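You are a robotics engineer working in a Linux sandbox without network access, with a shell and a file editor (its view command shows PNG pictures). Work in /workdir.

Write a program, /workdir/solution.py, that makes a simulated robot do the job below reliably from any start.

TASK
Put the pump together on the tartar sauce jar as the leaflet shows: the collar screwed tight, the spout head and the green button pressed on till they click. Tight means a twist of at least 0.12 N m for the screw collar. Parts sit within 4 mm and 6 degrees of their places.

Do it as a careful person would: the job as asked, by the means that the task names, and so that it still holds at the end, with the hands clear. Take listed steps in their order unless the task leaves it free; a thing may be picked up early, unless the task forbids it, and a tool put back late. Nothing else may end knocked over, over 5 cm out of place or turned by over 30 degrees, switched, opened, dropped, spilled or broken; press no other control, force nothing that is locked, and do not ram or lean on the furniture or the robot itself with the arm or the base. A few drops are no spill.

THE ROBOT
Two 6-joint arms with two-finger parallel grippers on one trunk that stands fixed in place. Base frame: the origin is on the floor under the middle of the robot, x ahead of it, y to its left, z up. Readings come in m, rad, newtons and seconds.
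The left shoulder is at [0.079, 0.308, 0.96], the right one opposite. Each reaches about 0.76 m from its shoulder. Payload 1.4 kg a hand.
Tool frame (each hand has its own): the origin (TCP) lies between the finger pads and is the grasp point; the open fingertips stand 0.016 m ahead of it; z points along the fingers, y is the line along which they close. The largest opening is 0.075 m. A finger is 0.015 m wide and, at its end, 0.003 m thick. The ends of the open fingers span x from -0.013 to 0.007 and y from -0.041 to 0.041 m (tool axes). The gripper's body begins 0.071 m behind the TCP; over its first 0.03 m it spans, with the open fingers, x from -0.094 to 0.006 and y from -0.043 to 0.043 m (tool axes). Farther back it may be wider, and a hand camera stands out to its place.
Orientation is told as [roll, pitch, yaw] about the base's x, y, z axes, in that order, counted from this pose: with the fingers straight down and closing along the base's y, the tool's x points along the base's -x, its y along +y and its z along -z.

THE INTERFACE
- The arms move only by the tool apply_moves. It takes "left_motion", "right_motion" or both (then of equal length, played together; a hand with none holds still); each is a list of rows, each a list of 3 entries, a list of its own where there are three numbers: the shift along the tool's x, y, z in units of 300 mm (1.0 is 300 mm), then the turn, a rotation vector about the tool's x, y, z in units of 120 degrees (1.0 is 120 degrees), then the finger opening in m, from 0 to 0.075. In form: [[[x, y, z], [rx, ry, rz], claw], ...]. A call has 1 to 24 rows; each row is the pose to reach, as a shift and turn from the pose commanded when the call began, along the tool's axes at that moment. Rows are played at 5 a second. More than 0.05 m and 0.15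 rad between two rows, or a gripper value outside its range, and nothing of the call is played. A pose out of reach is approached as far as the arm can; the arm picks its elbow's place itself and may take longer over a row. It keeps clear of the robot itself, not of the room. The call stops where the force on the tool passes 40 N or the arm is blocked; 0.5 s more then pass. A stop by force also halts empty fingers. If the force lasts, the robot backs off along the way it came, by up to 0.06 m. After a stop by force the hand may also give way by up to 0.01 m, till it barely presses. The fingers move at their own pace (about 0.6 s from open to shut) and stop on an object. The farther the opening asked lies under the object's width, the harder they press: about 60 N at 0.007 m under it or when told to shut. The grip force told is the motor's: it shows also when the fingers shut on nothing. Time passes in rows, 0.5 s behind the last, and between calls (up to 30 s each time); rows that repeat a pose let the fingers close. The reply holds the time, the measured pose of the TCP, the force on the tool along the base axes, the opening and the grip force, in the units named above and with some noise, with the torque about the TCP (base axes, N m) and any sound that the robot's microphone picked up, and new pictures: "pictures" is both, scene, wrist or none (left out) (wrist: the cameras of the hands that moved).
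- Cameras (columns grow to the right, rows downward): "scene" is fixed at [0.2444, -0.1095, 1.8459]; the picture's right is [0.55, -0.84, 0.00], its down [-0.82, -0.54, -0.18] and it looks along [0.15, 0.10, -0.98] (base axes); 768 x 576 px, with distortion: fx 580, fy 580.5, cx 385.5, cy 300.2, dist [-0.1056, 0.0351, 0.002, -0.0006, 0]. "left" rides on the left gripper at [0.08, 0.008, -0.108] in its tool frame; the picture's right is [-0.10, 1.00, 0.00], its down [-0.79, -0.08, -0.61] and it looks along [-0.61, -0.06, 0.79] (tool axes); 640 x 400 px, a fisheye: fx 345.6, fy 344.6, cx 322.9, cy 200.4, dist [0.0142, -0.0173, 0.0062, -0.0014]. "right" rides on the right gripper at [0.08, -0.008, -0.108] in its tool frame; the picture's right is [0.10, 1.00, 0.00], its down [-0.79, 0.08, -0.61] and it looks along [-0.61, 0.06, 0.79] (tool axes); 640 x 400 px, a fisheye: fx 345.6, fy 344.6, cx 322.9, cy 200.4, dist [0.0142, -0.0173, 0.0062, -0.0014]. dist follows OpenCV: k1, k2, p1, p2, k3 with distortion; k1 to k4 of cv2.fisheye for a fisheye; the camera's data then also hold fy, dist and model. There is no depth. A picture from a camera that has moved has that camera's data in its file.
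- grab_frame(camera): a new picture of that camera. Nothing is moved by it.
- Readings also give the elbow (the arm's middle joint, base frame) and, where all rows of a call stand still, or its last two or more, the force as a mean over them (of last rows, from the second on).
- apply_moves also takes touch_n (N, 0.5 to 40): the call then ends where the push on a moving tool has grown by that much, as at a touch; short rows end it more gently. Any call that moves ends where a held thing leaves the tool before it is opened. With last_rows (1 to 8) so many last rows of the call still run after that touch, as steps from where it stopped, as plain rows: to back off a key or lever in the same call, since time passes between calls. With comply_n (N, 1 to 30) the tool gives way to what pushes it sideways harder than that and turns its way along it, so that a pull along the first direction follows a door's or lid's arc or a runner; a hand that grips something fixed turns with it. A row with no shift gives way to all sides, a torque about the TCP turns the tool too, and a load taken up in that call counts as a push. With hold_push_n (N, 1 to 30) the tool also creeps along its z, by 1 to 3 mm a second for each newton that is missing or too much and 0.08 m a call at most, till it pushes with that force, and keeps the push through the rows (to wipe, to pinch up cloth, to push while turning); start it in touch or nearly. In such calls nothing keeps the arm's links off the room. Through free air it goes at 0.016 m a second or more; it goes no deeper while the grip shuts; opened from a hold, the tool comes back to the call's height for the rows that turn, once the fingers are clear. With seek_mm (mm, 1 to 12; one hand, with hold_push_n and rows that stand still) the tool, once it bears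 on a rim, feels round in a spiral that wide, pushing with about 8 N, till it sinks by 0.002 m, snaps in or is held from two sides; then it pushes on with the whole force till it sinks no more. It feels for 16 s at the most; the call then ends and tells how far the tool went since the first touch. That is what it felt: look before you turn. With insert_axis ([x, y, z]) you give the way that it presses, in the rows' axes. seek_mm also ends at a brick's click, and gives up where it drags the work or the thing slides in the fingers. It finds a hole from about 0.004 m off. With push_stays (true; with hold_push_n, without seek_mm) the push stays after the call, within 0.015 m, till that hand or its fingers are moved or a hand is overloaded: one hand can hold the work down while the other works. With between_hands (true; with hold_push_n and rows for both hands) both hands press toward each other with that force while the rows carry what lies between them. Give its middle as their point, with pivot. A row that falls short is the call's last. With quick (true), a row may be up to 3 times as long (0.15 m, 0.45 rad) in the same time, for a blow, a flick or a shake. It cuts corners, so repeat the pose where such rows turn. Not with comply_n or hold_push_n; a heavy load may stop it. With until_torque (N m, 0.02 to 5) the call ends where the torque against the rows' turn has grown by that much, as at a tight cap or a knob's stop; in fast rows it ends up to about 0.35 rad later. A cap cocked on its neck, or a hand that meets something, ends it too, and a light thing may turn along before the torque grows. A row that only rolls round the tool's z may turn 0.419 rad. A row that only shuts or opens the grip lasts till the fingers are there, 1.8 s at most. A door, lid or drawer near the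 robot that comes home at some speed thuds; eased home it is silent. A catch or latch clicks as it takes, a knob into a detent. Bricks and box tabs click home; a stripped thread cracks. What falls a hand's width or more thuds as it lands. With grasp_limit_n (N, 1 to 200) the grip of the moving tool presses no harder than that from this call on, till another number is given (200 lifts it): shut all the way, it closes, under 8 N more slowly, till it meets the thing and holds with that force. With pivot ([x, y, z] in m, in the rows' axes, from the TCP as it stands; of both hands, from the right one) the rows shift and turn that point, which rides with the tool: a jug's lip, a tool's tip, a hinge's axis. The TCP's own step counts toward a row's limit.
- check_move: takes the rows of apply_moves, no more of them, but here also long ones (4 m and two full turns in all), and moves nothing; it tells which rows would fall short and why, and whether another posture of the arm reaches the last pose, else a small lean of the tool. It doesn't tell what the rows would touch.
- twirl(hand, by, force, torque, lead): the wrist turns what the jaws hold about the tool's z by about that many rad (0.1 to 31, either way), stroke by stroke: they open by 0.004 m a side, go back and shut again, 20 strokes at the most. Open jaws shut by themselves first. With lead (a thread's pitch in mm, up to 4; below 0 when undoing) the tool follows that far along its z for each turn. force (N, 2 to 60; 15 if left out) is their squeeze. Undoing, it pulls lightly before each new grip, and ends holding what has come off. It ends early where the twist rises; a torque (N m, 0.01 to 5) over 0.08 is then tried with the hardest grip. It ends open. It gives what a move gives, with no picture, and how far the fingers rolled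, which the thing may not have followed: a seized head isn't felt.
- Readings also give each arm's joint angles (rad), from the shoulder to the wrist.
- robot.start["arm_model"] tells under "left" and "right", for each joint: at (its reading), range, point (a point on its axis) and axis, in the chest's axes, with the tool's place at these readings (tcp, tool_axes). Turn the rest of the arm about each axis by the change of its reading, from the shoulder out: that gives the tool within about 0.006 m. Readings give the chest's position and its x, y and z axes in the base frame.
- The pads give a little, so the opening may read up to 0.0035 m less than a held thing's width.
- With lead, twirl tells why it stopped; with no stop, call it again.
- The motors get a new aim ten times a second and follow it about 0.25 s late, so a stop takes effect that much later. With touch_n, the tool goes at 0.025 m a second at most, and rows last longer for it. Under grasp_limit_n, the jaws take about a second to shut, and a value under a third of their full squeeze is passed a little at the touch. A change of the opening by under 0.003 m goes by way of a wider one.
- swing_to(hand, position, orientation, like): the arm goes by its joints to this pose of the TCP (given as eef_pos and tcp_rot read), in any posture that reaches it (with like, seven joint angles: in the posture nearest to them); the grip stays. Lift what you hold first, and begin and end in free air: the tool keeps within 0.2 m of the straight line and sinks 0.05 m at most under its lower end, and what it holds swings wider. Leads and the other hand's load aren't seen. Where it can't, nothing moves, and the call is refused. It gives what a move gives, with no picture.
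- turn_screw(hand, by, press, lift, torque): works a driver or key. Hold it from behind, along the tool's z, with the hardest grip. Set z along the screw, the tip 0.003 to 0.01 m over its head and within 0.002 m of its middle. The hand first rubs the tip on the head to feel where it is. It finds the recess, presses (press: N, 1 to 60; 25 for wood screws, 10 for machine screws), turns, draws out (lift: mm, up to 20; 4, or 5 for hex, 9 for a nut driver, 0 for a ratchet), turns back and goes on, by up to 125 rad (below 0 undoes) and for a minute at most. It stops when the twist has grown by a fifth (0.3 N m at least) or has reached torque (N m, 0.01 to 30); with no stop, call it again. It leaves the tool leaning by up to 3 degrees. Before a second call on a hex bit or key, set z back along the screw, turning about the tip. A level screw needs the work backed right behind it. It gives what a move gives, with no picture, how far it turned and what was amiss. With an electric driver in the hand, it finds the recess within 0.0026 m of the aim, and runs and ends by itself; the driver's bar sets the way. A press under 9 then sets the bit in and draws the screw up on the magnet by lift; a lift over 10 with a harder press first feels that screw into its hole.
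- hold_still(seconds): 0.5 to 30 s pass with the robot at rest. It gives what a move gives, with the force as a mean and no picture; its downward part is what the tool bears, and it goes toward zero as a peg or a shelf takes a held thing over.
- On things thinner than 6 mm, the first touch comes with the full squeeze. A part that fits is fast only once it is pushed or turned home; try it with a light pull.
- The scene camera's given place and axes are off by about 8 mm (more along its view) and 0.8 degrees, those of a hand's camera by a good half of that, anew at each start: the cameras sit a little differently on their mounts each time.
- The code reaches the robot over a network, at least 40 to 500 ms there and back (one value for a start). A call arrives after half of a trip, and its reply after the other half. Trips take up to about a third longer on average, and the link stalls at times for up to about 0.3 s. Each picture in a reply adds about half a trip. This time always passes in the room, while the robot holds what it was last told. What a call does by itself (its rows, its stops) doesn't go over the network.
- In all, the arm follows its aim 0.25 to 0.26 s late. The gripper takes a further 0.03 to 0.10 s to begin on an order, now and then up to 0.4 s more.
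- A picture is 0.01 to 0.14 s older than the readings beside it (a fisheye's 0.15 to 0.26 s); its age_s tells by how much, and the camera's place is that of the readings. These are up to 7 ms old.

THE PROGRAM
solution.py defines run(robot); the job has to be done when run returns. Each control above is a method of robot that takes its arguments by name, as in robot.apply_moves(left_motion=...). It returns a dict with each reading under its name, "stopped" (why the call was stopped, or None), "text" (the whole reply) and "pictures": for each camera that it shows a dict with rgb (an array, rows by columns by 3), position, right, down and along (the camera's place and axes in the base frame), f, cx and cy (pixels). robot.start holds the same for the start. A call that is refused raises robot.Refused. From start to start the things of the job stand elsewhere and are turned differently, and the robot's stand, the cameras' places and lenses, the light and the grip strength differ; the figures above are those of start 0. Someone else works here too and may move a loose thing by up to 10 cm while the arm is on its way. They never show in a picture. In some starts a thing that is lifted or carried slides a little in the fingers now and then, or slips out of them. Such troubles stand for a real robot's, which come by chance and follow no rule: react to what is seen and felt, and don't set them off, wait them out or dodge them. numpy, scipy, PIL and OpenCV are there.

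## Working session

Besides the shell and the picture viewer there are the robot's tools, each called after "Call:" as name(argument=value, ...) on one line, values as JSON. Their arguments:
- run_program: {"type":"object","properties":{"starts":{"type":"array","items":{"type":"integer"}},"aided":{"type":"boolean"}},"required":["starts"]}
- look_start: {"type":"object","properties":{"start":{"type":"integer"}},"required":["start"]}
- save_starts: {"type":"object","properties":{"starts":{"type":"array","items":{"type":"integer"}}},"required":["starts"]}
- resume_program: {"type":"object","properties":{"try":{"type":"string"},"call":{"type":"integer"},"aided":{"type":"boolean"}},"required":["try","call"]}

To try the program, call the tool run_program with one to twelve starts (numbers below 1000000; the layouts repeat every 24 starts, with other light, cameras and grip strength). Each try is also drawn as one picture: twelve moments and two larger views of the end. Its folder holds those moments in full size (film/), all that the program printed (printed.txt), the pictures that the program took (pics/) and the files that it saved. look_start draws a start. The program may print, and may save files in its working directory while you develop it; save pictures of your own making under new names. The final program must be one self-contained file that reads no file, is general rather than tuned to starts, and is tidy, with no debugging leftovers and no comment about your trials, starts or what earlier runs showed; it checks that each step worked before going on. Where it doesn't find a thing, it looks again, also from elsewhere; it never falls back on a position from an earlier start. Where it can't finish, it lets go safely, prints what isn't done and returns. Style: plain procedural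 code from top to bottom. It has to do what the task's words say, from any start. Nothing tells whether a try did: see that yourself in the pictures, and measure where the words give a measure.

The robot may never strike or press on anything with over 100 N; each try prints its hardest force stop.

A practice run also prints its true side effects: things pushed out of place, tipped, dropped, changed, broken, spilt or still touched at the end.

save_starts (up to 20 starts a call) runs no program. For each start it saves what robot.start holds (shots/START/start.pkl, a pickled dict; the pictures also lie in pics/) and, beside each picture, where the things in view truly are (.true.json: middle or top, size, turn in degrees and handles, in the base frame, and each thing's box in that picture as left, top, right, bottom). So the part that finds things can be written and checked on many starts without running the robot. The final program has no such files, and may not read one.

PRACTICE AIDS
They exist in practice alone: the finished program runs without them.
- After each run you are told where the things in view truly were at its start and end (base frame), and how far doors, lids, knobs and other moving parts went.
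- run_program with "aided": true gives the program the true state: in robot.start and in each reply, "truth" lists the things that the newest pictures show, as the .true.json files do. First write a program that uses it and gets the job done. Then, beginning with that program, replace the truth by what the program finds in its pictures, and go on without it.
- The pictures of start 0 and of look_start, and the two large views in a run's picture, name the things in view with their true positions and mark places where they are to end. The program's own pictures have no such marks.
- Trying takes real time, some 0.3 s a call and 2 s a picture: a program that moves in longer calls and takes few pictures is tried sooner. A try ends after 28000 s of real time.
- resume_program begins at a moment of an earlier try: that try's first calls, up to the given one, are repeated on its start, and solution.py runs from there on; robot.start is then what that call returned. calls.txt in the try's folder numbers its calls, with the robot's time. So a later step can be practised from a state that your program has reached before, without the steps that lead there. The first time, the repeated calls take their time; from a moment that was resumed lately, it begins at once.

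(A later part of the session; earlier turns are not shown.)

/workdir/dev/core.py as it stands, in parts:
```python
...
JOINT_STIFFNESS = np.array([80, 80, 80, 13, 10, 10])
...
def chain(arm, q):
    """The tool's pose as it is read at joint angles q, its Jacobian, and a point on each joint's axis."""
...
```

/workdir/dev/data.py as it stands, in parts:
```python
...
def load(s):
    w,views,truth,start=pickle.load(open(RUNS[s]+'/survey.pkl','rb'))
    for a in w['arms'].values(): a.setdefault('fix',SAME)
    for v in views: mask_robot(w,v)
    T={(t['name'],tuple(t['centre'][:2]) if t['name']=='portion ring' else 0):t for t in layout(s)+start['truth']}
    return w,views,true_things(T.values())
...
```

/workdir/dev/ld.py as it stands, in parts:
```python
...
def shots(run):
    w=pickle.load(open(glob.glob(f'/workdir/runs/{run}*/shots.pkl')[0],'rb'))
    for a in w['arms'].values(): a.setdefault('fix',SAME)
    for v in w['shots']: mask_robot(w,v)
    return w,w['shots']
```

```bash
cd /workdir; cut -c1-330 runs/016_start5/notes.txt | grep -v "^find" | sed -n 3,110p | sed -e "s/, ('barrel.*//" 
```

```text
CHECKPOINT survey call 12 t 33.9 cpu 57.6539
jar goal [0.44 0.07 0.74] from [0.44 0.07 0.74] 0.2231 0.4473 0.5312
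CHECKPOINT jar call 12 t 33.9 cpu 58.2422
grip lid [1.08  inf] [30. 16.]
FETCH lid 1.0795 left shift inf
travel left 0 spare 0.01 ends [35. 35.] rows 11
  look left 0 ties 40 [-0.66 -2.77  0.09 -0.84  0.62 -1.28] t 67.8
sight lid left score 0.5443 134 moved [-0.31 -0.43  0.    0.72 -1.99 -0.62] view [ 0.05  0.07 -0.05 -0.23  0.85  0.06] []
   truth [('lid', [0.565, 0.32, 0.765], [0.748, 0.783], 0, -87.0)]
    nudge [-1.5   0.25 -7.1  -0.51 13.85  0.48] ask [ 0.   13.87  0.    0.    3.31  9.51] got [ 0.93 16.5  -1.97 -0.11  3.6  12.56]
  settled 1 [ 0.66  0.64  0.54 -1.79  0.89 -7.66]
reached lid [-0.65 -0.68  0.45  1.79 -0.89  7.66] F [-1.1 -1.   0.5]
gripped lid 0.0423 [-0.34 -0.65 -0.85  3.07 -1.24 12.2 ] F [-5.   1.6  2. ]
CHECKPOINT lid_taken call 19 t 77.2 cpu 59.7865
travel left 5 spare 0.002 ends [33.45 21.91] rows 14
watch right 1.8 0.35 0.28 3.3771
travel right 0 spare 0.01 ends [35. 35.] rows 20
  look left 1 ties 31 [ 0.25  1.57  0.18  1.12 -0.    0.5 ] t 86.9
  look right 2 ties 14 [ 0.49 -0.15 -0.2  -3.43 -0.67  0.63] t 86.9
measure lid 0.52/261 [-0.02  1.59  0.25  6.53  4.41 -2.84] jar 0.50/131 [-0.17 -0.76  0.01  0.06 -0.45  1.65] left 0.00/0 [ 0.38 -0.01 -0.12  1.57  1.38 -0.65] right 0.00/0 [ -0.52   3.7    0.95 -10.74  -0.59  -1.73]
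   truth [('jar', [0.442, 0.081, 0.802], [0.74, 0.865], 0, -79.0), ('lid', [0.437, 0.082, 0.895], [0.876, 0.915], 1, -80.0)
line up lid 0 [  5.44  -2.97  -8.27 -20.98 -35.48   7.4 ] height 13.786
    nudge [  4.77  -2.36   4.63 -11.36 -17.28   3.23] ask [  0.   -11.05   0.   -15.28   0.     0.  ] got [ -0.12  -0.54  -0.28 -16.22   0.09   0.41]
    nudge [ 0.85 -0.04  4.18 -2.44 -2.83  2.62] ask [ 0.   -9.42  0.    0.    3.    0.  ] got [-0.52 -0.01 -0.76 -1.12  0.47  0.95]
    nudge [ 0.12 -0.11  3.96 -1.54 -0.86  0.79] ask [ 0.   -8.46  0.    0.    0.   -6.26] got [ -0.61  -0.67   0.36  -0.82  -0.16 -11.48]
    nudge [ 0.01 -0.67  3.76 -2.68 -1.34  7.83] ask [ 0.   -7.92  0.    0.   -3.    0.  ] got [ 1.16 -7.42 -0.02  0.69 -7.33  0.3 ]
    nudge [0.36 0.84 0.61 3.51 2.77 9.71] ask [0.   0.   0.   0.   4.47 0.  ] got [ 0.28  1.13 -1.85  1.25  4.36 -0.53]
    nudge [ 0.37  1.03  0.61  2.98  2.32 10.74] ask [0.   0.   0.   0.   5.29 0.  ] got [ 0.54 -1.64  1.98 -1.76  4.81  0.2 ]
  settled 6 [ 0.04  0.58  0.38 -0.29  6.03 10.86]
  look left 3 ties 32 [ 0.25  0.66  0.37 -1.6   0.85  0.38] t 95.8
  look right 4 ties 17 [ 0.33  0.26  0.3  -0.06 -1.42 -0.64] t 95.8
measure lid 0.52/262 [ 0.27  0.82  0.01 -2.77  0.31 -2.21] jar 0.48/116 [-0.03 -0.04  0.01 -0.01 -0.03  0.07] left 0.00/0 [ 0.17  0.09 -0.19  0.98  0.49 -0.14] right 0.00/0 [-0.27  0.4   0.56 -4.62  1.8   0.73]
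   truth [('jar', [0.442, 0.081, 0.802], [0.74, 0.865], 0, -79.0), ('lid', [0.443, 0.08, 0.887], [0.867, 0.906], 1, -80.0)
line up lid 1 [-0.26 -0.45  0.02  2.85  6.42 13.04] height 5.2378
dipped lid [  1.34   1.38   0.13  -0.9  -10.52 -12.32] F [ 1.2  0.  -0.4]
  look left 5 ties 27 [-0.15 -0.71  0.1  -2.54 -0.25  1.16] t 98.8
  look right 6 ties 13 [ 0.15  0.33  0.42  1.66 -1.66  0.26] t 98.8
measure lid 0.50/259 [-0.26 -0.63 -0.34  0.12  1.85  2.32] jar 0.44/102 [-0.01 -0.02  0.01 -0.02 -0.05  0.04] left 0.00/0 [ 0.01  0.16 -0.18  1.01  1.12  0.06] right 0.00/0 [ 0.02 -0.23 -0.04 -4.84  2.06  0.82]
   truth [('jar', [0.442, 0.081, 0.802], [0.74, 0.865], 0, -79.0), ('lid', [0.443, 0.081, 0.882], [0.863, 0.9], 1, -80.0)
  look left 7 ties 28 [ 0.13  0.68  0.06 -0.44 -0.25  2.61] t 101.6
  look right 8 ties 13 [ 0.43  0.72  0.61  2.95 -2.61 -0.65] t 101.6
measure lid 0.52/249 [-0.03  0.8   0.22 -3.54  0.41  1.73] jar 0.49/120 [-0.06 -0.14 -0.02 -0.03 -0.46  1.57] left 0.00/0 [ 0.23 -0.02  0.08  0.35  1.41 -0.37] right 0.00/0 [-0.66 -1.23 -0.41 -2.14  1.42 -0.49]
   truth [('jar', [0.442, 0.081, 0.802], [0.74, 0.865], 0, -79.0), ('lid', [0.44, 0.082, 0.889], [0.871, 0.907], 0, -79.0)
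line up lid 0 [  2.68  -2.34  -2.09  -7.43 -11.78  -0.91] height 7.6091
    nudge [  2.68  -2.34  -2.09  -7.43 -11.78  -0.91] ask [  0.     7.     0.   -14.29  -3.31   0.  ] got [ -0.97   1.16  -3.14 -12.95  -6.5    0.95]
    nudge [-0.16  0.26 -2.46  5.29 -4.5  -2.74] ask [0. 7. 0. 0. 0. 0.] got [ 0.06  0.94 -2.65 -5.54 -0.01 -0.81]
    nudge [-2.    1.44 -2.82  8.96  1.52 -1.76] ask [0. 7. 0. 7. 0. 0.] got [ 0.42  1.25 -2.2  12.3   1.18  2.31]
    nudge [-0.07  0.33 -2.75  3.38 -5.41 -3.8 ] ask [0. 7. 0. 0. 0. 0.] got [-1.01 -0.21  0.36 -0.41 -0.06 -1.04]
    nudge [-0.44 -0.32 -2.75  3.33 -5.37 -4.26] ask [ 0.  7.  0.  0. -3.  0.] got [-0.01 -1.2   2.38 -2.28 -3.45 -0.34]
    nudge [-0.15  0.29 -2.64  6.82 -6.16 -3.53] ask [0. 7. 0. 0. 0. 0.] got [-0.44  0.47 -0.39  0.4  -1.94 -0.34]
    nudge [-0.03  0.37 -2.53  8.36 -7.82 -3.64] ask [0. 7. 0. 0. 0. 0.] got [ 0.02  0.65  1.3  -0.95  0.29  0.27]
  settled 7 [ 0.06  0.25 -1.92  7.65 -8.38 -3.94]
  look left 9 ties 30 [-0.11 -0.46  0.03 -1.18 -0.75 -1.46] t 110.6
  look right 10 ties 18 [ 0.08  0.63  0.58  2.31 -1.17 -0.72] t 110.6
measure lid 0.53/249 [-0.54 -0.66 -0.35 -1.57  1.76 -2.8 ] jar 0.48/123 [ 0.1   0.02  0.02 -0.04  0.02  0.14] left 0.00/0 [-0.41 -0.05 -0.32  0.61  0.93  0.18] right 0.00/0 [-0.42 -0.05 -0.52 -4.19  1.09 -0.88]
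   truth [('jar', [0.442, 0.081, 0.802], [0.74, 0.865], 0, -79.0), ('lid', [0.442, 0.078, 0.889], [0.87, 0.907], 1, -79.0)
line up lid 1 [  0.83   0.97  -1.12   9.34 -13.2   -1.66] height 6.6394
    nudge [  0.83   0.97  -1.12   9.34 -13.2   -1.66] ask [0.  0.  0.  0.  6.4 0. ] got [ 0.69 -1.18  2.38 -2.47  3.82 -0.54]
    nudge [  0.95   1.4   -1.03   9.74 -11.91   0.02] ask [0.  0.  0.  0.  8.5 0. ] got [-0.43  0.19 -0.25 -0.41  7.2  -1.36]
  settled 2 [-0.07 -0.05 -1.07  3.61 -7.97 -0.01]
  look left 11 ties 24 [-0.    0.65  0.62 -0.97 -1.03 -0.67] t 114.4
  look right 12 ties 14 [-0.01  0.65  0.6   2.6  -0.89  0.  ] t 114.4
measure lid 0.53/249 [ 0.07  0.26  0.33 -0.22 -2.73 -0.57] jar 0.50/119 [ 0.04  0.05  0.01 -0.02  0.    0.32] left 0.00/0 [-0.14 -0.19 -0.23 -0.16  0.54 -0.46] right 0.00/0 [-0.16 -0.43 -0.2  -3.38  1.05 -0.85]
   truth [('jar', [0.442, 0.081, 0.802], [0.74, 0.865], 0, -79.0), ('lid', [0.443, 0.08, 0.889], [0.87, 0.907], 1, -79.0)
line up lid 2 [-0.05 -0.27 -1.28  3.08 -5.95  0.64] height 6.7928
dipped lid [0.22 0.31 2.12 1.63 0.6  0.55] F [-3.   1.4 -2.6]
  look left 13 ties 40 [ 0.43  0.6   0.08 -0.28 -1.66  1.11] t 117.2
  look right 14 ties 0 [ 0.03  0.03  0.01 -0.05  0.02  0.08] t 117.2
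measure lid 0.53/248 [0.63 0.78 0.07 0.42 1.04 2.97] jar 0.48/118 [-0.04 -0.03  0.01 -0.02 -0.04 -0.04] left 0.00/0 [ 0.17  0.12 -0.15  0.61  0.51 -0.01] right 0.00/0 [ 0.21 -0.14  0.28 -0.18 -0.16  0.56]
   truth [('jar', [0.442, 0.081, 0.802], [0.74, 0.865], 0, -79.0), ('lid', [0.442, 0.081, 0.884], [0.866, 0.902], 0, -79.0)
  look left 15 ties 37 [-0.16 -0.56 -0.39 -0.63  1.87 -0.95] t 120.2
  look right 16 ties 12 [-0.02  0.54  0.48  3.8  -0.5  -0.28] t 120.2
measure lid 0.52/249 [-0.37 -0.76 -0.7  -0.98  1.75 -5.2 ] jar 0.53/154 [-0.03  0.28  0.02 -0.19 -0.19  1.04] left 0.00/0 [-0.07 -0.1  -0.02  0.56  0.72 -0.65] right 0.00/0 [ 0.7   0.12 -0.35 -5.63  0.93  3.46]
   truth [('jar', [0.442, 0.081, 0.802], [0.74, 0.865], 0, -79.0), ('lid', [0.445, 0.079, 0.914], [0.892, 0.936], 3, -79.0)
line up lid 0 [ -3.36   0.67 -26.55  24.59  35.98   1.47] height 32.0648
    nudge [ -0.01  -1.09 -12.22  12.62  19.63   0.  ] ask [  0.    29.24   0.   -10.28  -4.56   0.  ] got [ 0.26  9.39 -3.18 -2.17 -1.97  5.19]
    nudge [-0.98 -0.67 -9.12 10.13 18.22 -5.18] ask [ 0.   20.23  0.    0.   -4.72  9.03] got [ -0.54  -1.08   9.71 -10.81  -6.73  10.49]
    nudge [ -0.91   0.74  -7.1   19.52  18.05 -14.84] ask [ 0.   16.    0.    0.    0.   -6.75] got [-0.78  0.1   0.81 -6.45 -1.58 -7.  ]
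    nudge [ -2.28   1.42  -6.95  23.48  21.68 -12.34] ask [  0.    17.15   0.     0.     0.   -19.4 ] got [ -0.02   0.56  -0.63   1.28  -2.   -18.93]
    nudge [-1.23  0.98 -6.8  20.34 16.11  6.02] ask [ 0.   16.54  0.    0.    0.    0.  ] got [ 1.27 -0.29  0.89 -0.67  2.05 -1.7 ]
    nudge [-1.04  1.11 -6.72 17.84 17.3   9.16] ask [ 0.   16.24  0.    0.    3.    0.  ] got [-0.36  0.78 -1.23  0.82  5.33 -0.29]
    nudge [-1.37  0.61 -6.71 15.95 17.79  8.75] ask [ 0.   16.24  0.    0.    0.    0.  ] got [ 0.56 -0.77  1.71 -1.39  1.96  0.4 ]
    nudge [-1.43  0.58 -6.63 14.73 19.49  8.84] ask [ 0.   16.15  0.    0.    0.    0.  ] got [ 0.11 -0.34  0.96 -0.58  0.01  0.12]
  settled 7 [-1.35  0.61 -6.53 14.8  19.59  8.87]
  look left 17 ties 33 [ 0.11  0.09  0.63  0.06 -1.93  1.43] t 131.9
  look right 18 ties 0 [ 0.05 -0.02  0.02 -0.02  0.03  0.13] t 131.9
measure lid 0.50/250 [ 0.22  0.26  0.55  0.83 -3.24  1.93] jar 0.49/111 [ 0.   -0.    0.01 -0.02 -0.01  0.17] left 0.00/0 [ 0.01  0.02 -0.22  0.24  0.69 -0.17] right 0.00/0 [-0.08 -0.33  0.22  1.02 -1.56 -0.61]
   truth [('jar', [0.442, 0.081, 0.802], [0.74, 0.865], 0, -79.0), ('lid', [0.443, 0.08, 0.894], [0.874, 0.915], 2, -80.0)
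line up lid 1 [-1.4   0.24 -6.98 13.9  23.01  9.45] height 12.4967
    nudge [ 0.87 -1.66 -6.26  8.89 12.17  3.99] ask [  0.    15.18   0.   -10.3   -4.77   0.  ] got [  1.27   3.63  -5.65 -10.1   -3.44   6.68]
    nudge [-1.89  1.01 -6.35 15.21 21.64 -0.86] ask [ 0.   15.88  0.    0.    0.   -8.48] got [ 0.17  0.49 -3.06 -1.6  -2.25 -2.84]
    nudge [-2.69  2.23 -6.98 19.68 24.02 -1.26] ask [ 0.   16.34  0.    7.55  3.    0.  ] got [ 0.5   2.67 -4.25 10.6   4.62 -5.83]
    nudge [-1.4   1.47 -6.83 13.98 17.91  5.1 ] ask [ 0.   17.21  0.    0.    3.    0.  ] got [-0.22  3.81  0.32  2.78  0.97  0.66]
    nudge [-0.58  0.58 -5.06  9.67 12.59  4.  ] ask [ 0.   11.66  0.    0.    0.    0.  ] got [-0.04  0.21 -0.78  2.55  0.57  0.49]
    nudge [-0.19  0.19 -5.14  8.11 11.07  3.38] ask [ 0.   11.61  0.    0.    0.    8.68] got [ 0.47  1.76 -0.51  0.77  3.63 10.62]
    nudge [-0.42 -0.05 -4.55  5.46 12.36 -2.88] ask [0.   9.83 0.   0.   0.   0.  ] got [-0.11  0.6  -1.01  0.93  0.13  1.95]
    nudge [-0.48 -0.09 -4.54  5.43 12.17 -5.  ] ask [0.   9.86 0.   0.   0.   0.  ] got [ 0.2   0.25 -0.41  0.22  0.01  0.2 ]
  settled 7 [-0.44  0.04 -4.54  5.42 12.12 -4.91]
  look left 19 ties 27 [-0.    0.13  0.33 -0.65 -0.47 -0.56] t 142.7
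  look right 20 ties 15 [-0.04  0.44  0.49  3.05 -0.32 -0.79] t 142.7
measure lid 0.52/251 [ 0.    0.22  0.03 -0.03 -0.33 -0.12] jar 0.50/120 [ 0.01 -0.04  0.02 -0.01 -0.    0.11] left 0.00/0 [-0.01  0.18 -0.34  0.49  0.49  0.16] right 0.00/0 [-0.39 -0.56 -0.67 -2.29  0.44 -0.47]
   truth [('jar', [0.442, 0.081, 0.802], [0.74, 0.865], 0, -79.0), ('lid', [0.443, 0.08, 0.892], [0.872, 0.912], 2, -79.0)
line up lid 2 [-0.41 -0.24 -4.55  5.43 12.45 -4.68] height 10.0686
    nudge [-0.41 -0.24 -4.55  5.43 12.45 -4.68] ask [ 0.    9.63  0.    0.   -3.    0.  ] got [-0.25 -1.03  1.68 -1.59 -2.35  1.42]
    nudge [-0.79 -0.52 -4.59  5.2  14.55 -6.66] ask [ 0.   10.03  0.    0.   -4.2   0.  ] got [ 0.2   0.25 -0.41  0.22  0.01  0.2 ]
    nudge [-0.77 -0.4  -4.59  5.1  14.57 -6.6 ] ask [ 0.   10.1   0.    0.   -3.65  0.  ] got [-0.45 -0.08  1.62 -1.38 -8.27 -0.43]
    nudge [ 0.02  0.78 -4.14 12.26  9.97 -5.87] ask [0.   9.13 0.   0.   3.42 0.  ] got [  0.58   3.25 -10.16   9.74   3.88   3.24]
    nudge [ 0.48  0.96 -5.28 10.46  6.83 -8.59] ask [ 0.   11.25  0.    0.    5.52  6.  ] got [-1.48 -0.89  1.94 -3.38  2.46  4.71]
```

```bash
cd /workdir; cat dev/ld.py; cat > dev/lag.py <<'E'
import sys, pickle, numpy as np
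np.set_printoptions(suppress=True, precision=1, linewidth=200)
w = pickle.load(open(f"/workdir/runs/{sys.argv[1]}/shots.pkl", "rb"))
name = sys.argv[2]; t0, t1 = float(sys.argv[3]), float(sys.argv[4])
last = None
for n, t, q, aim, F, T, gap in w["log"]:
    if n == name and t0 <= t <= t1 and (last is None or np.abs(aim - last).max() > 1e-6):
        print(f"{t:6.1f}", "q", (q * 1e3).round(0), "trail", (aim - q) * 1e3, "F", F, f"{gap*1e3:.1f}")
        last = aim
E
python3 dev/lag.py 016_start5 left 0 135
```

```text
from data import *
def shots(run):
    w=pickle.load(open(glob.glob(f'/workdir/runs/{run}*/shots.pkl')[0],'rb'))
    for a in w['arms'].values(): a.setdefault('fix',SAME)
    for v in w['shots']: mask_robot(w,v)
    return w,w['shots']
   0.0 q [ 241.  315. 1480. 1347. 1577.  236.] trail [ 0.1 -0.4  0.9 -1.  -0.5 -0. ] F [ 0.1  0.5 -0.2] 75.2
   1.2 q [-419.   61. 1657. 1316. 1549. -375.] trail [ -3.3  -7.9  13.6   2.  -19.  -45.7] F [2.2 1.4 0.1] 75.2
   5.7 q [-422.  112. 1624. 1367. 1560. -323.] trail [ -0.4   9.9 -13.2   7.3   6.   12.3] F [-1.9 -0.5 -1. ] 75.2
   8.3 q [-239.  586. 1101. 1298. 1722. -412.] trail [  4.6  23.  -27.5  -3.8  12.5 -10.9] F [-3.8 -0.6 -1.2] 0.0
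  11.0 q [-314.  422. 1489.  793. 1147. -723.] trail [ -9.  -23.8  14.9 -19.6 -11.6  -9.3] F [5.2 0.5 0.6] 0.0
  14.7 q [-254.  230. 1787. 1439. 1453.   65.] trail [  9.4 -14.6  11.2  12.4   6.1  11.5] F [2.1 1.  1.2] 0.0
  18.3 q [ -372.   247.  1604.  1275.  1251. -1057.] trail [ -6.8  18.8 -21.   -7.6 -10.3 -12. ] F [-1.4 -1.2 -1.7] 74.9
  21.4 q [   0.  718.  892. 1264. 1594.   93.] trail [  6.7  23.1 -18.4  -9.2   9.4  15.3] F [-3.6  0.2 -1.4] 74.9
  25.0 q [ 605.  440. 1466. 1442. 1694.   22.] trail [  7.3 -22.9   9.6  12.1   6.6  -7.4] F [ 2.9 -1.4  0.8] 0.0
  28.7 q [ 812.  536. 1294.  823. 1715.  280.] trail [  6.5  19.  -11.7 -19.4  11.3   9. ] F [-2.7  3.5 -0.4] 0.0
  31.4 q [ 345.  612. 1033. 1356. 1370. -631.] trail [ -3.5  15.3  -7.9   6.5 -10.9 -12.1] F [-4.5  1.8 -2.2] 0.0
  33.9 q [ 328.  771.  709. 1232. 1604. -149.] trail [ -6.4  28.8 -29.   -6.7   9.3   9.6] F [-5.4  2.  -2.4] 0.0
  67.0 q [ -40. 1013.  893. 1049. 1709.  561.] trail [ -0.3  20.3  13.8 -14.4  10.7  14.4] F [-0.2 -0.2  1.2] 65.7
  70.4 q [ -36. 1042. 1025.  865. 1714.  559.] trail [  4.   22.   11.3 -13.9   7.3  -9.3] F [0.5 0.  1.3] 65.7
  71.4 q [ -35. 1058. 1023.  865. 1717.  571.] trail [  3.1  19.3  13.3 -13.8   8.4   9.4] F [-1.1 -1.   0.5] 65.7
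  75.0 q [ -40. 1062.  979.  926. 1711.  577.] trail [ -0.7 -41.1   0.6 -10.6  -4.4   3.5] F [-1.3  0.8 -2.2] 42.3
  77.2 q [ -40. 1043.  903. 1047. 1713.  576.] trail [ -0.5 -39.5 -31.4  14.2   8.    4.5] F [ 0.8  0.  -3.4] 42.3
  81.1 q [ 522.  695. 1156. 1263. 1829. 1265.] trail [ 0.6 12.  -5.6 -5.7 12.9 11.6] F [-0.1  0.3 -1.1] 42.3
  89.1 q [ 522.  679. 1236. 1182. 1833. 1274.] trail [  0.5 -29.2   0.1 -13.6   9.4  11.4] F [ 3.9 -3.1 -0.7] 42.3
  90.0 q [ 522.  678. 1235. 1165. 1833. 1275.] trail [  0.6 -35.3   0.4 -10.6   9.4  11. ] F [ 4.  -1.7 -1.9] 42.3
  91.0 q [ 522.  678. 1235. 1164. 1833. 1276.] trail [  1.1 -39.4   1.1  -9.5  13.3  10.1] F [ 3.5 -1.5 -2.5] 42.3
  92.0 q [ 521.  677. 1235. 1163. 1833. 1264.] trail [  1.7 -42.5   0.8  -8.7  13.4  -4.8] F [ 3.9 -1.2 -1. ] 42.3
  93.0 q [ 522.  670. 1235. 1164. 1826. 1265.] trail [  0.5 -37.7   0.8  -9.4  -6.5  -5.1] F [ 3.5 -2.6 -1. ] 42.3
  94.0 q [ 522.  671. 1233. 1165. 1830. 1264.] trail [  0.3 -38.8   2.6 -10.6  12.1  -4.5] F [ 0.7  0.  -2.7] 42.3
  95.0 q [ 523.  670. 1235. 1164. 1835. 1264.] trail [ -0.3 -37.2   0.6  -8.9  12.5  -4.8] F [ 0.4 -0.5 -2. ] 42.3
  98.0 q [ 522.  681. 1237. 1161. 1839. 1263.] trail [ 0.7 39.1 -0.8 -6.4  9.2 -3.7] F [ 1.2  0.  -0.4] 42.3
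 100.8 q [ 524.  683. 1202. 1206. 1835. 1280.] trail [ -1.1  19.9 -17.8   8.9  -8.6   7.7] F [-3.5  2.6 -3.3] 42.3
 103.8 q [ 523.  683. 1202. 1195. 1829. 1282.] trail [ -0.3  22.2 -17.9 -12.4  -5.5   5.8] F [-2.1  1.6 -3. ] 42.3
 104.8 q [ 523.  684. 1200. 1189. 1829. 1281.] trail [ -0.4  25.3 -15.3  -6.9  -5.5   6.7] F [-4.   2.8 -3.3] 42.3
 105.8 q [ 523.  685. 1197. 1202. 1830. 1283.] trail [ -0.8  28.  -13.1   3.8  -6.6   4.3] F [-2.9  2.6 -2.9] 42.3
 106.8 q [ 522.  685. 1198. 1201. 1830. 1282.] trail [  0.2  32.4 -13.4   4.2  -6.6   5.4] F [-1.9  1.9 -2.2] 42.3
 107.8 q [ 522.  683. 1200. 1199. 1827. 1282.] trail [  0.2  37.  -15.8   6.5  -6.6   5.7] F [-2.6  1.9 -2.8] 42.3
 108.8 q [ 522.  684. 1200. 1199. 1825. 1282.] trail [  0.7  39.4 -15.4   6.1  -4.7   6.1] F [-0.9  0.3 -1.8] 42.3
 109.8 q [ 522.  684. 1201. 1199. 1825. 1282.] trail [  0.6  42.5 -16.7   7.   -5.    5.8] F [-2.7  2.2 -1.9] 42.3
 112.6 q [ 522.  686. 1200. 1199. 1827. 1281.] trail [  0.3  40.5 -15.4   6.5  14.9   6.1] F [-2.7  1.9 -2.7] 42.3
 113.6 q [ 522.  687. 1200. 1199. 1835. 1280.] trail [  0.7  40.3 -15.2   6.9  14.9   7.4] F [-0.9  1.6 -2.1] 42.3
 116.4 q [ 524.  699. 1198. 1201. 1842. 1283.] trail [ -1.   66.8 -13.6   4.5   8.    4.1] F [-3.   1.4 -2.6] 42.3
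 119.4 q [ 524.  633. 1188. 1215. 1838. 1280.] trail [  4.9  21.9 -13.1   4.2  -5.3  -5.2] F [ 1.8 -0.2 -3.2] 42.3
 123.1 q [ 526.  643. 1227. 1186. 1843. 1286.] trail [  3.7  67.9  -2.5 -11.1  13.   10.5] F [ 0.1  0.2 -0.6] 42.3
 124.1 q [ 526.  653. 1224. 1183. 1841. 1291.] trail [  3.5  64.8   0.7 -19.6  -9.4   5.3] F [-0.4  1.  -0.4] 42.3
 125.1 q [ 525.  652. 1234. 1173. 1834. 1301.] trail [ 4.  69.1 -9.  -8.7 -6.1  9.5] F [-0.9  0.9 -1.8] 42.3
 126.1 q [ 525.  652. 1234. 1166. 1833. 1294.] trail [ 4.8 65.1 -9.8 -2.3 -4.6 -7.1] F [ 0.4 -0.5 -0.6] 42.3
 127.1 q [ 524.  652. 1234. 1168. 1831. 1275.] trail [ 4.8 66.5 -9.2 -3.6 -2.6 -7.7] F [-0.5  0.1 -0.7] 42.3
 128.1 q [ 526.  652. 1235. 1167. 1833. 1274.] trail [  3.6  67.1 -10.1  -2.9  -4.6  -6. ] F [ 0.4  0.3 -0.3] 42.3
 129.1 q [ 525.  653. 1233. 1168. 1838. 1273.] trail [ 3.9 65.7 -8.8 -3.7 11.3 -5.7] F [-0.8  0.3 -0.9] 42.3
 130.1 q [ 526.  652. 1235. 1166. 1840. 1274.] trail [  3.4  67.3 -10.5  -2.3   9.3  -6.1] F [-0.5 -0.5 -0.9] 42.3
 131.1 q [ 526.  652. 1236. 1166. 1840. 1274.] trail [  3.3  66.7 -11.5  -1.8   9.3  -6.2] F [ 0.5  0.4 -0.7] 42.3
 133.8 q [ 525.  654. 1235. 1179. 1839. 1279.] trail [  4.4  72.6 -32.1  16.8  10.4  15. ] F [-3.4  3.1 -2.1] 42.3
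 134.8 q [ 526.  657. 1229. 1168. 1836. 1286.] trail [  3.1  62.  -26.5 -15.7  -8.5   8.3] F [-2.9  3.1 -2.1] 42.3
```

```bash
cd /workdir; python3 dev/lag.py 016_start4 left 60 290 | cut -c1-125; head -c 1500 runs/016_start5/calls.txt; ls runs/016_start5 | head -30
```

```text
  68.2 q [ -70. 1054.  810.  849. 1663.  270.] trail [ -2.6  11.4  30.4 -34.2   8.    9.4] F [-2.3 -0.4  1.2] 66.4
  71.8 q [ -69. 1090.  933.  657. 1654.  267.] trail [  3.4  18.4  23.9 -21.3  -7.1 -12.3] F [0.1 1.2 1.6] 66.4
  72.8 q [ -68. 1105.  952.  642. 1649.  258.] trail [  2.9  21.    4.3  -6.  -11.  -11.4] F [-2.6 -0.2  1.7] 66.4
  73.9 q [ -68. 1101.  954.  641. 1647.  251.] trail [  3.2 -27.4   2.6  -4.7  -8.6 -10.2] F [ 4.7  0.  -1.1] 66.4
  75.0 q [ -67. 1100.  956.  639. 1653.  259.] trail [  1.9 -26.5   0.8  -3.1   7.3  12.7] F [ 5.   0.  -1.3] 66.4
  78.7 q [ -68. 1094.  951.  685. 1649.  256.] trail [  2.4 -38.6 -29.3  10.   -6.3  -7.9] F [-1.2  0.9 -2.3] 42.4
  81.0 q [ -72. 1070.  900.  803. 1654.  260.] trail [ -0.8 -44.8 -35.5  14.2   5.9   8.9] F [-0.7  0.9 -4.4] 42.4
  86.0 q [ 438.  293. 1782.  656. 1461. -225.] trail [  5.2 -43.4  10.4 -26.3 -10.  -12.3] F [ 3.2 -1.6 -2. ] 42.3
  93.5 q [ 440.  314. 1787.  621. 1442. -269.] trail [  2.7   6.4   5.4 -28.1 -17.  -13.9] F [-1.4  0.6 -1.5] 42.3
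  94.5 q [ 440.  309. 1784.  612. 1442. -271.] trail [  3.2 -40.7   7.9 -24.1 -16.3 -11.1] F [ 3.5 -2.4 -0.4] 42.3
  95.6 q [ 440.  304. 1785.  627. 1440. -272.] trail [  3.3 -39.8   7.    4.1 -14.9 -10.5] F [ 4.4 -2.1 -1.5] 42.3
  96.7 q [ 441.  301. 1787.  614. 1442. -270.] trail [  2.3 -36.9   5.2 -23.5 -17.5 -12.2] F [ 3.7 -2.  -1.9] 42.3
 100.2 q [ 441.  326. 1793.  601. 1441. -271.] trail [  2.1  22.5  -0.8 -10.5 -15.9 -11.9] F [-2.7  1.   1.7] 42.3
 104.4 q [ 439.  276. 1627.  810. 1447. -265.] trail [  3.8 -29.4 -10.9   8.9   4.9   7.5] F [ 1.   1.2 -1.3] 58.3
 111.5 q [-119.  368. 1554.  832. 1789.  650.] trail [ -0.1  17.9 -12.8   9.4  17.7  18.6] F [-1.8  0.1 -1.2] 66.4
 114.9 q [-113.  390. 1685.  667. 1810.  668.] trail [  5.6  18.9  11.4 -14.5  12.    5. ] F [ 0.7 -0.3  1.6] 66.4
 116.0 q [-110.  400. 1695.  662. 1800.  659.] trail [  2.5  25.5   1.9  -8.6 -12.9 -16.3] F [-1.1  0.3  1.1] 66.4
 120.3 q [-112.  385. 1661.  712. 1802.  659.] trail [ -1.7 -30.3 -18.1  13.5  11.1   9.8] F [ 0.2  0.3 -2.9] 30.0
 122.4 q [-112.  354. 1579.  819. 1798.  654.] trail [ -1.8 -27.8 -20.7  13.2 -12.6 -11.6] F [ 0.9  0.  -2.3] 30.0
 126.3 q [ 497.  347. 1127. 1276. 1772.  563.] trail [  3.4  11.9 -18.   -4.9  -8.4  10.8] F [-3.3  3.8 -3. ] 30.0
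 132.2 q [ 485.  282. 1231. 1205. 1743.  551.] trail [ -5.1 -27.9  17.  -17.6  -6.2  -7.2] F [ 2.3 -2.7  2.2] 30.0
 133.3 q [ 486.  310. 1234. 1203. 1760.  591.] trail [ -5.9   5.4  14.  -15.3  14.5   6.4] F [-1.3  0.8 -0.2] 30.0
 134.4 q [ 486.  304. 1231. 1204. 1771.  594.] trail [ -5.7 -36.9  17.  -16.6  10.6   3.7] F [ 2.3 -1.6  1.5] 30.0
 138.2 q [ 486.  343. 1242. 1193. 1770.  593.] trail [-5.3 17.3  5.9 -5.9 11.5  5.1] F [-0.7  0.4  0.3] 30.0
 143.5 q [ 493.  287. 1725.  724. 1769.  595.] trail [ -0.1  22.3  18.8 -18.8 -12.5   2.7] F [-0.4  0.3  2.3] 30.0
 145.1 q [ 494.  299. 1729.  717. 1770.  596.] trail [ -0.9  30.9  14.6 -11.4 -13.5   2.2] F [-2.2  1.2  3.4] 30.0
 148.9 q [ 490.  280. 1583.  885. 1772.  594.] trail [  2.9 -24.9 -15.4  14.2  13.4   3.8] F [ 0.5  0.  -2.3] 46.0
 156.0 q [ -96.  288. 2243.  480. 1675.  975.] trail [-6.6 18.3  0.2 -6.6  9.5  2.2] F [ 0.8 -0.8  1.3] 28.0
 159.2 q [ -88.  398. 2277.  317. 1674.  968.] trail [  3.4  20.    3.9 -12.8  11.3 -10.1] F [-0.6 -0.6  1.7] 28.0
 160.6 q [ -88.  435. 2279.  311. 1676.  967.] trail [ 2.6 22.7  2.3 -7.1  9.5 -9.3] F [-0.9  1.2  4.5] 27.7
 164.2 q [ -88.  378. 2258.  367. 1669.  969.] trail [  3.4 -27.2  -6.9   6.3  -6.2   8.2] F [ 1.8 -0.2 -2. ] 12.6
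 166.3 q [ -94.  279. 2218.  494. 1672.  962.] trail [ -1.8 -21.  -11.1   5.   10.8  -5.6] F [ 0.1 -0.5 -2.3] 12.6
 177.3 q [ 309.  357. 1499. 1032. 1513. -351.] trail [  6.8  17.1 -12.7  12.8  -9.2 -27.6] F [-3.4  2.  -1.9] 12.6
 179.9 q [ 494.  478. 1335. 1192. 1465. -969.] trail [  5.4  17.7 -11.3   5.8 -10.9 -15.5] F [-3.3  1.9 -1.1] 12.6
 191.4 q [ 495.  467. 1402. 1115. 1460. -973.] trail [  2.7 -32.   13.7 -13.2 -13.3   5.3] F [ 4.1 -1.7  0.4] 12.6
 192.5 q [ 496.  473. 1414. 1103. 1453. -953.] trail [ 2.4 23.9  1.1 -1.5 -7.4 12. ] F [-1.3  0.2  1.6] 12.6
 198.2 q [ 489.  468. 1251. 1269. 1455. -962.] trail [ -1.2  28.3 -26.   16.1  10.9  -5.3] F [-3.5  2.  -1.9] 28.5
 206.7 q [-253.  649. 1348.  922. 1760.  802.] trail [ -2.4  24.2   4.6 -10.4  12.2  18.9] F [ 0.1 -0.3  1.3] 45.3
 207.9 q [-300.  659. 1352.  894. 1780.  918.] trail [-2.3 25.   6.2 -5.3 11.9 16.2] F [-0.5 -0.7  1. ] 45.3
 211.8 q [-296.  724. 1450.  727. 1780.  926.] trail [ 3.9 21.6 11.1 -8.6 17.7 11.5] F [1.  0.1 1.3] 45.3
 212.9 q [-295.  743. 1448.  729. 1787.  926.] trail [  2.7  20.8  12.8 -10.3  10.6  10.9] F [0.6 0.  0.9] 45.3
 216.7 q [-300.  716. 1431.  773. 1782.  923.] trail [ -3.2 -30.6 -14.2   7.1  -8.  -11.1] F [-0.1 -0.4 -1.4] 21.2
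 218.9 q [-297.  664. 1355.  896. 1784.  924.] trail [  3.5 -24.6 -25.4  17.   15.   12.8] F [ 0.8 -0.6 -2.3] 21.2
 229.8 q [ 471.  414. 1231. 1253. 1765.  812.] trail [ -2.7 -26.4   7.4 -11.6  -8.5 -14. ] F [ 3.5 -3.   1.4] 21.2
 239.9 q [ 468.  394. 1307. 1185. 1755.  811.] trail [ -8.5 -29.9  14.3 -18.6 -14.4 -17.5] F [ 2.6 -3.   1.5] 21.5
 241.0 q [ 468.  398. 1326. 1166. 1770.  840.] trail [-8.6 26.3 -4.4  0.2 12.9 10.8] F [-1.5  0.9  2.3] 21.5
 242.0 q [ 465.  386. 1318. 1173. 1772.  814.] trail [ -5.8 -24.6   3.4  -6.2  10.8 -10.6] F [ 0.6 -1.2  0.2] 21.5
 243.1 q [ 465.  412. 1323. 1169. 1760.  813.] trail [-6.   7.2 -1.  -2.3 -8.4 -8.9] F [-3.7  2.3 -1.3] 21.5
 244.2 q [ 465.  399. 1321. 1170. 1758.  817.] trail [ -5.2 -30.3   1.   -3.   -6.6  12.7] F [ 2.6 -0.5 -0.3] 21.5
 245.3 q [ 464.  393. 1320. 1169. 1756.  809.] trail [ -5.1 -29.1   1.9  -2.7 -10.7 -12.5] F [ 3.1 -1.2 -0.4] 21.5
 249.5 q [ 463.  404. 1318. 1171. 1767.  830.] trail [-3.5 11.5  3.6 -4.5 11.8 11.7] F [-1.6  1.  -0.1] 21.5
 253.5 q [ 463.  401. 1323. 1167. 1760.  809.] trail [ -3.2  14.   -1.4  -0.6 -15.8 -13.7] F [-0.3  0.7 -1. ] 21.5
 254.8 q [ 462.  405. 1320. 1170. 1748.  808.] trail [ -3.1  10.4   2.   -3.4 -12.4 -12.8] F [-1.2 -0.1  0. ] 21.5
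 258.5 q [ 462.  404. 1321. 1168. 1743.  792.] trail [-2.5 11.2  0.3 -1.1 -6.9 -8.6] F [-0.1 -0.5  0.8] 21.5
 259.5 q [ 462.  405. 1321. 1169. 1745.  801.] trail [-2.3 10.4  0.9 -2.3 15.5 12.5] F [-2.7  2.1  0.1] 21.5
 260.6 q [ 462.  403. 1323. 1168. 1755.  811.] trail [-2.8 12.1 -0.9 -1.6 12.5 12.6] F [-2.4  0.4 -0.1] 21.5
 265.4 q [ 462.  440. 1326. 1164. 1756.  815.] trail [-2.8 22.  -4.6  2.5 11.6  8.7] F [-2.6  0.8 -0.2] 21.5
 267.7 q [ 453.  442. 1440. 1043. 1730.  805.] trail [ -8.3  15.2  16.7 -19.4 -17.1 -11.8] F [ 0.3 -0.4  1.3] 21.5
 271.9 q [ 454.  441. 1212. 1260. 1723.  805.] trail [  2.5  21.4 -15.8  11.7  11.8   9.9] F [-3.7  2.9 -1.9] 37.4
 278.6 q [  37.  175. 1898.  862. 1364. -925.] trail [ -6.1 -21.5  11.3 -12.8 -12.1 -13. ] F [ 3.7 -0.9  0.2] 75.1
 285.0 q [ 294.  242. 1822.  902. 1778. 1101.] trail [  5.1  19.8 -17.   10.1  14.2  18.8] F [-2.4  1.6  0.1] 75.1
1 1.2 s swing_to
2 2.1 s swing_to
3 5.7 s apply_moves
4 8.3 s apply_moves
5 11.0 s apply_moves
6 14.7 s apply_moves
7 18.3 s apply_moves
8 21.4 s apply_moves
9 25.0 s apply_moves
10 28.7 s apply_moves
11 31.4 s apply_moves
12 33.9 s apply_moves
13 67.0 s apply_moves
14 67.8 s apply_moves
15 70.4 s apply_moves
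16 71.4 s apply_moves
17 73.4 s apply_moves
18 75.0 s apply_moves
19 77.2 s apply_moves
20 81.1 s apply_moves
21 86.1 s apply_moves
22 86.9 s apply_moves
23 89.1 s apply_moves
24 90.0 s apply_moves
25 91.0 s apply_moves
26 92.0 s apply_moves
27 93.0 s apply_moves
28 94.0 s apply_moves
29 95.0 s apply_moves
30 95.8 s apply_moves
31 98.0 s apply_moves
32 98.8 s apply_moves
33 100.8 s apply_moves
34 101.6 s apply_moves
35 103.8 s apply_moves
36 104.8 s apply_moves
37 105.8 s apply_moves
38 106.8 s apply_moves
39 107.8 s apply_moves
40 108.8 s apply_moves
41 109.8 s apply_moves
42 110.6 s apply_moves
43 112.6 s apply_moves
44 113.6 s apply_moves
45 114.4 s apply_moves
46 116.4 s apply_moves
47 117.2 s apply_moves
48 119.4 s apply_moves
49 120.2 s apply_moves
50 123.1 s apply_moves
51 124.1 s apply_moves
52 125.1 s apply_moves
53 126.1 s apply_moves
54 127.1 s apply_moves
55 128.1 s apply_moves
56 129.1 s apply_moves
57 130.1 s apply_moves
58 131.1 s apply_moves
59 131.9 s apply_moves
60 133.8 s apply_moves
61 134.8 s apply_moves
62 135.8 s apply_moves
63 136.8 s apply_moves
64 137.8 s apply_moves
65 138.8 s apply_moves
66 139.9 s apply_moves
67 140.9 s apply_moves
68 141.9 scalls.txt
cp1187_lid_taken.pkl
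cp12_jar.pkl
cp12_survey.pkl
cp196_lid_taken.pkl
cp19_lid_taken.pkl
cp414_lid_taken.pkl
cp675_lid_taken.pkl
cp928_lid_taken.pkl
film
film.png
notes.txt
pics
printed.txt
shots.pkl
solution.py
```

```bash
cd /workdir; cat > dev/tau.py <<'E'
import sys, pickle, numpy as np
sys.path.insert(0, "/workdir/dev")
from core import *
np.set_printoptions(suppress=True, precision=1, linewidth=200)
w = pickle.load(open(f"/workdir/runs/{sys.argv[1]}/shots.pkl", "rb"))
name = sys.argv[2]; t0, t1 = float(sys.argv[3]), float(sys.argv[4])
arm = w["arms"][name]
last = None
for n, t, q, aim, F, T, gap in w["log"]:
    if n == name and t0 <= t <= t1 and (len(sys.argv) > 5 or last is None or np.abs(aim - last).max() > 1e-6):
        tau = -chain(arm, q)[1].T @ np.r_[F, T]
        print(f"{t:6.1f}", "trail", (aim - q) * 1e3, "tau/k", tau / JOINT_STIFFNESS * 1e3, f"{gap*1e3:.1f}")
        last = aim
E
python3 dev/tau.py 016_start5 left 20 126 all; grep -E "drag|DRAG|sight jar" runs/016_start26/notes.txt runs/016_start13/notes.txt | cut -c1-220
```

```text
  21.4 trail [  6.7  23.1 -18.4  -9.2   9.4  15.3] tau/k [  0.5  -8.  -13.9 -72.8  -1.    7. ] 74.9
  25.0 trail [  7.3 -22.9   9.6  12.1   6.6  -7.4] tau/k [ 1.5  3.7 12.1 52.9 -7.3 -1.1] 0.0
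  28.7 trail [  6.5  19.  -11.7 -19.4  11.3   9. ] tau/k [  3.1  -3.5 -15.3 -84.6  -5.3   8.6] 0.0
  31.4 trail [ -3.5  15.3  -7.9   6.5 -10.9 -12.1] tau/k [  0.9  -9.8 -18.7 -88.6  -7.8 -14.4] 0.0
  33.9 trail [ -6.4  28.8 -29.   -6.7   9.3   9.6] tau/k [   1.5  -12.3  -20.4 -118.    -0.7   -1. ] 0.0
  67.0 trail [ -0.3  20.3  13.8 -14.4  10.7  14.4] tau/k [-1.7  6.1  2.4 -7.9  8.7  3.7] 65.7
  67.8 trail [ -0.1  21.8  10.5 -10.   10.9  13. ] tau/k [-1.5  3.3  1.2 -6.   1.7  7.8] 65.7
  70.4 trail [  4.   22.   11.3 -13.9   7.3  -9.3] tau/k [-0.5  8.6  5.7  8.5  0.7  2.1] 65.7
  71.4 trail [  3.1  19.3  13.3 -13.8   8.4   9.4] tau/k [ -6.2  -0.3  -3.6 -25.7  21.    0.2] 65.7
  73.4 trail [  2.9  16.   14.4 -11.9   6.2   5.2] tau/k [ 11.    1.9 -11.8 -84.  -18.6  17.1] 42.3
  75.0 trail [ -0.7 -41.1   0.6 -10.6  -4.4   3.5] tau/k [  4.7 -16.  -11.7 -24.8 -14.5  11.1] 42.3
  77.2 trail [ -0.5 -39.5 -31.4  14.2   8.    4.5] tau/k [ -0.4 -19.1  -8.1  13.7   2.7  -0.7] 42.3
  81.1 trail [ 0.6 12.  -5.6 -5.7 12.9 11.6] tau/k [ 1.  -6.3 -4.6 -6.6 -1.4  2.8] 42.3
  86.1 trail [ 0.9  9.6 -3.5 -8.  11.3  7.3] tau/k [-1.6 -2.4  0.1  9.7  6.9  3.4] 42.3
  86.9 trail [ 1.1  9.8 -4.3 -7.4 11.3  7.5] tau/k [  1.9  -4.8  -7.3 -32.1  -3.8  10.9] 42.3
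  89.1 trail [  0.5 -29.2   0.1 -13.6   9.4  11.4] tau/k [ -4.6  -0.6  13.5  86.9  24.8 -17.3] 42.3
  90.0 trail [  0.6 -35.3   0.4 -10.6   9.4  11. ] tau/k [  2.1  -7.1   8.   77.2   0.7 -12. ] 42.3
  91.0 trail [  1.1 -39.4   1.1  -9.5  13.3  10.1] tau/k [  2.2 -10.6   4.3  67.3  -3.  -13.6] 42.3
  92.0 trail [  1.7 -42.5   0.8  -8.7  13.4  -4.8] tau/k [  5.1  -2.5   9.8  71.8 -10.5 -16.8] 42.3
  93.0 trail [  0.5 -37.7   0.8  -9.4  -6.5  -5.1] tau/k [ -2.7  -2.5  10.8  77.8  10.5 -18.8] 42.3
  94.0 trail [  0.3 -38.8   2.6 -10.6  12.1  -4.5] tau/k [  1.8 -13.2  -6.1  13.4  -2.9  -2.4] 42.3
  95.0 trail [ -0.3 -37.2   0.6  -8.9  12.5  -4.8] tau/k [ -2.1 -10.1  -4.4  10.4   8.6   2.7] 42.3
  95.8 trail [ -0.1 -36.9   0.6  -9.   12.5  -4.5] tau/k [ -3.5 -12.4  -4.9  16.6  15.   -4. ] 42.3
  98.0 trail [ 0.7 39.1 -0.8 -6.4  9.2 -3.7] tau/k [  3.7  -1.8   1.7  15.8 -11.   -6.1] 42.3
  98.8 trail [ 1.1 40.8 -4.  -2.8  9.8 -2.8] tau/k [-1.7 -4.1 -3.1 -7.5  5.1 -2. ] 42.3
 100.8 trail [ -1.1  19.9 -17.8   8.9  -8.6   7.7] tau/k [  2.4 -20.2 -24.4 -79.9 -11.3  21.9] 42.3
 101.6 trail [ -1.3  21.6 -21.    7.5  -9.5   6.8] tau/k [ -5.2 -20.1 -21.  -56.8  19.1  13.6] 42.3
 103.8 trail [ -0.3  22.2 -17.9 -12.4  -5.5   5.8] tau/k [  1.3 -18.5 -18.9 -54.7  -7.3  17.8] 42.3
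 104.8 trail [ -0.4  25.3 -15.3  -6.9  -5.5   6.7] tau/k [  2.3 -21.  -26.6 -92.8  -8.1  21.9] 42.3
 105.8 trail [ -0.8  28.  -13.1   3.8  -6.6   4.3] tau/k [  4.1 -18.1 -21.8 -72.7 -17.5  20.1] 42.3
 106.8 trail [  0.2  32.4 -13.4   4.2  -6.6   5.4] tau/k [  3.7 -13.  -15.  -46.3 -12.6  12.6] 42.3
 107.8 trail [  0.2  37.  -15.8   6.5  -6.6   5.7] tau/k [  2.  -17.1 -19.5 -61.3  -6.5  13.9] 42.3
 108.8 trail [  0.7  39.4 -15.4   6.1  -4.7   6.1] tau/k [ -1.  -10.4  -9.  -19.3   2.2   4.1] 42.3
 109.8 trail [  0.6  42.5 -16.7   7.   -5.    5.8] tau/k [  3.1 -12.3 -17.1 -63.5  -9.6  14.5] 42.3
 110.6 trail [  1.   39.3 -13.1   4.   -3.6   5.5] tau/k [ -1.8 -12.4 -15.5 -52.3  -1.3  14.2] 42.3
 112.6 trail [  0.3  40.5 -15.4   6.5  14.9   6.1] tau/k [  1.2 -16.5 -19.3 -61.7  -2.8  17.5] 42.3
 113.6 trail [  0.7  40.3 -15.2   6.9  14.9   7.4] tau/k [  4.7 -12.4 -12.1 -31.3 -12.1  11.7] 42.3
 114.4 trail [  0.6  39.2 -13.7   5.5  14.6   7.1] tau/k [ -1.5  -8.4  -8.3 -22.5   9.9   4.4] 42.3
 116.4 trail [ -1.   66.8 -13.6   4.5   8.    4.1] tau/k [ -2.  -16.8 -19.6 -65.    9.5  18.9] 42.3
 117.2 trail [ -1.   66.8 -13.6   4.5   8.    4.1] tau/k [  3.1 -16.9 -17.4 -48.5  -3.   14. ] 42.3
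 119.4 trail [  4.9  21.9 -13.1   4.2  -5.3  -5.2] tau/k [  3.8 -15.9  -5.2  29.5 -12.3  -5.2] 42.3
 120.2 trail [  4.8  22.3 -13.3   4.1  -5.3  -5.3] tau/k [  5.  -13.1  -4.   27.8 -16.   -8.5] 42.3
 123.1 trail [  3.7  67.9  -2.5 -11.1  13.   10.5] tau/k [ 0.7 -3.9 -2.7 -5.  -1.1  5.5] 42.3
 124.1 trail [  3.5  64.8   0.7 -19.6  -9.4   5.3] tau/k [  3.4  -3.4  -4.9 -21.1 -12.1   8.1] 42.3
 125.1 trail [ 4.  69.1 -9.  -8.7 -6.1  9.5] tau/k [  1.1 -10.6 -10.2 -26.4  -9.   12.5] 42.3
runs/016_start26/notes.txt:DRAG left 14 [0.18 0.55] [0.52 0.04 0.74] [0.45 0.08 0.74]
runs/016_start26/notes.txt:sight jar left score 0.0379 120 moved [-1.03 -0.28  0.    0.2  -0.1   0.3 ] view [ 0.16  0.05 -0.18  0.27 -0.29  0.24] []
runs/016_start13/notes.txt:DRAG left 30 [0.6  1.04] [0.57 0.   0.74] [0.42 0.04 0.74]
runs/016_start13/notes.txt:sight jar left score 0.3734 99 moved [-1.6   1.25 -0.03  1.09  1.51  5.04] view [-1.33 -2.54 -0.32  4.5  -4.85  0.86] [('spout board', 0.43, 98), ('plunger', 0.38, 55), ('collar', 0.54, 38)]
runs/016_start13/notes.txt:  drag [-143.39   37.1     0.21] [138.82 -35.86   1.35 -49.99 -60.51   3.06] F [10.8 -4.7 -1.6] 0.0029
runs/016_start13/notes.txt:  drag [-138.82   35.86   -1.35] [120.98 -29.78   0.1  -26.12 -33.83   8.83] F [12.  -4.8 -3.3] 0.0029
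runs/016_start13/notes.txt:  drag [-120.98   29.78   -0.1 ] [ 97.47 -20.97   0.12 -10.71  -6.85  20.06] F [10.2 -4.9 -4.2] 0.0029
runs/016_start13/notes.txt:  drag [-97.47  20.97  -0.12] [ 71.03 -12.91   0.31   2.29  -2.85  11.22] F [11.9 -4.3 -4.6] 0.0029
runs/016_start13/notes.txt:  drag [-71.03  12.91  -0.31] [43.99 -4.87  0.31  4.36 -3.91  3.97] F [10.2 -3.7 -2.9] 0.0029
runs/016_start13/notes.txt:  drag [-43.99   4.87  -0.31] [17.06  2.03  0.53 11.7  -9.8   0.69] F [ 9.2 -3.3 -2.4] 0.0029
runs/016_start13/notes.txt:  drag [-17.06  -2.03  -0.53] [ 11.62   1.89   1.81   8.52 -41.11  -1.67] F [12.1 -3.3 -3.6] 0.0029
runs/016_start13/notes.txt:  drag [-11.62  -1.89  -1.81] [  9.93   2.18   1.61   5.88 -44.36   2.66] F [12.1 -2.1 -3.3] 0.0029
runs/016_start13/notes.txt:  drag [-9.93 -2.18 -1.61] [ 4.08  4.28  0.31  7.42 -7.43 28.  ] F [10.9 -2.  -3.6] 0.0029
runs/016_start13/notes.txt:sight jar left score 0.3731 101 moved [ 1.24  0.57  0.   -0.06  0.1  -7.38] view [ 0.69 -0.14 -0.48 -0.75 -0.53 -3.33] [('spout board', 0.38, 68), ('ring', 0.35, 42), ('plunger', 0.24, 15), ('c
```

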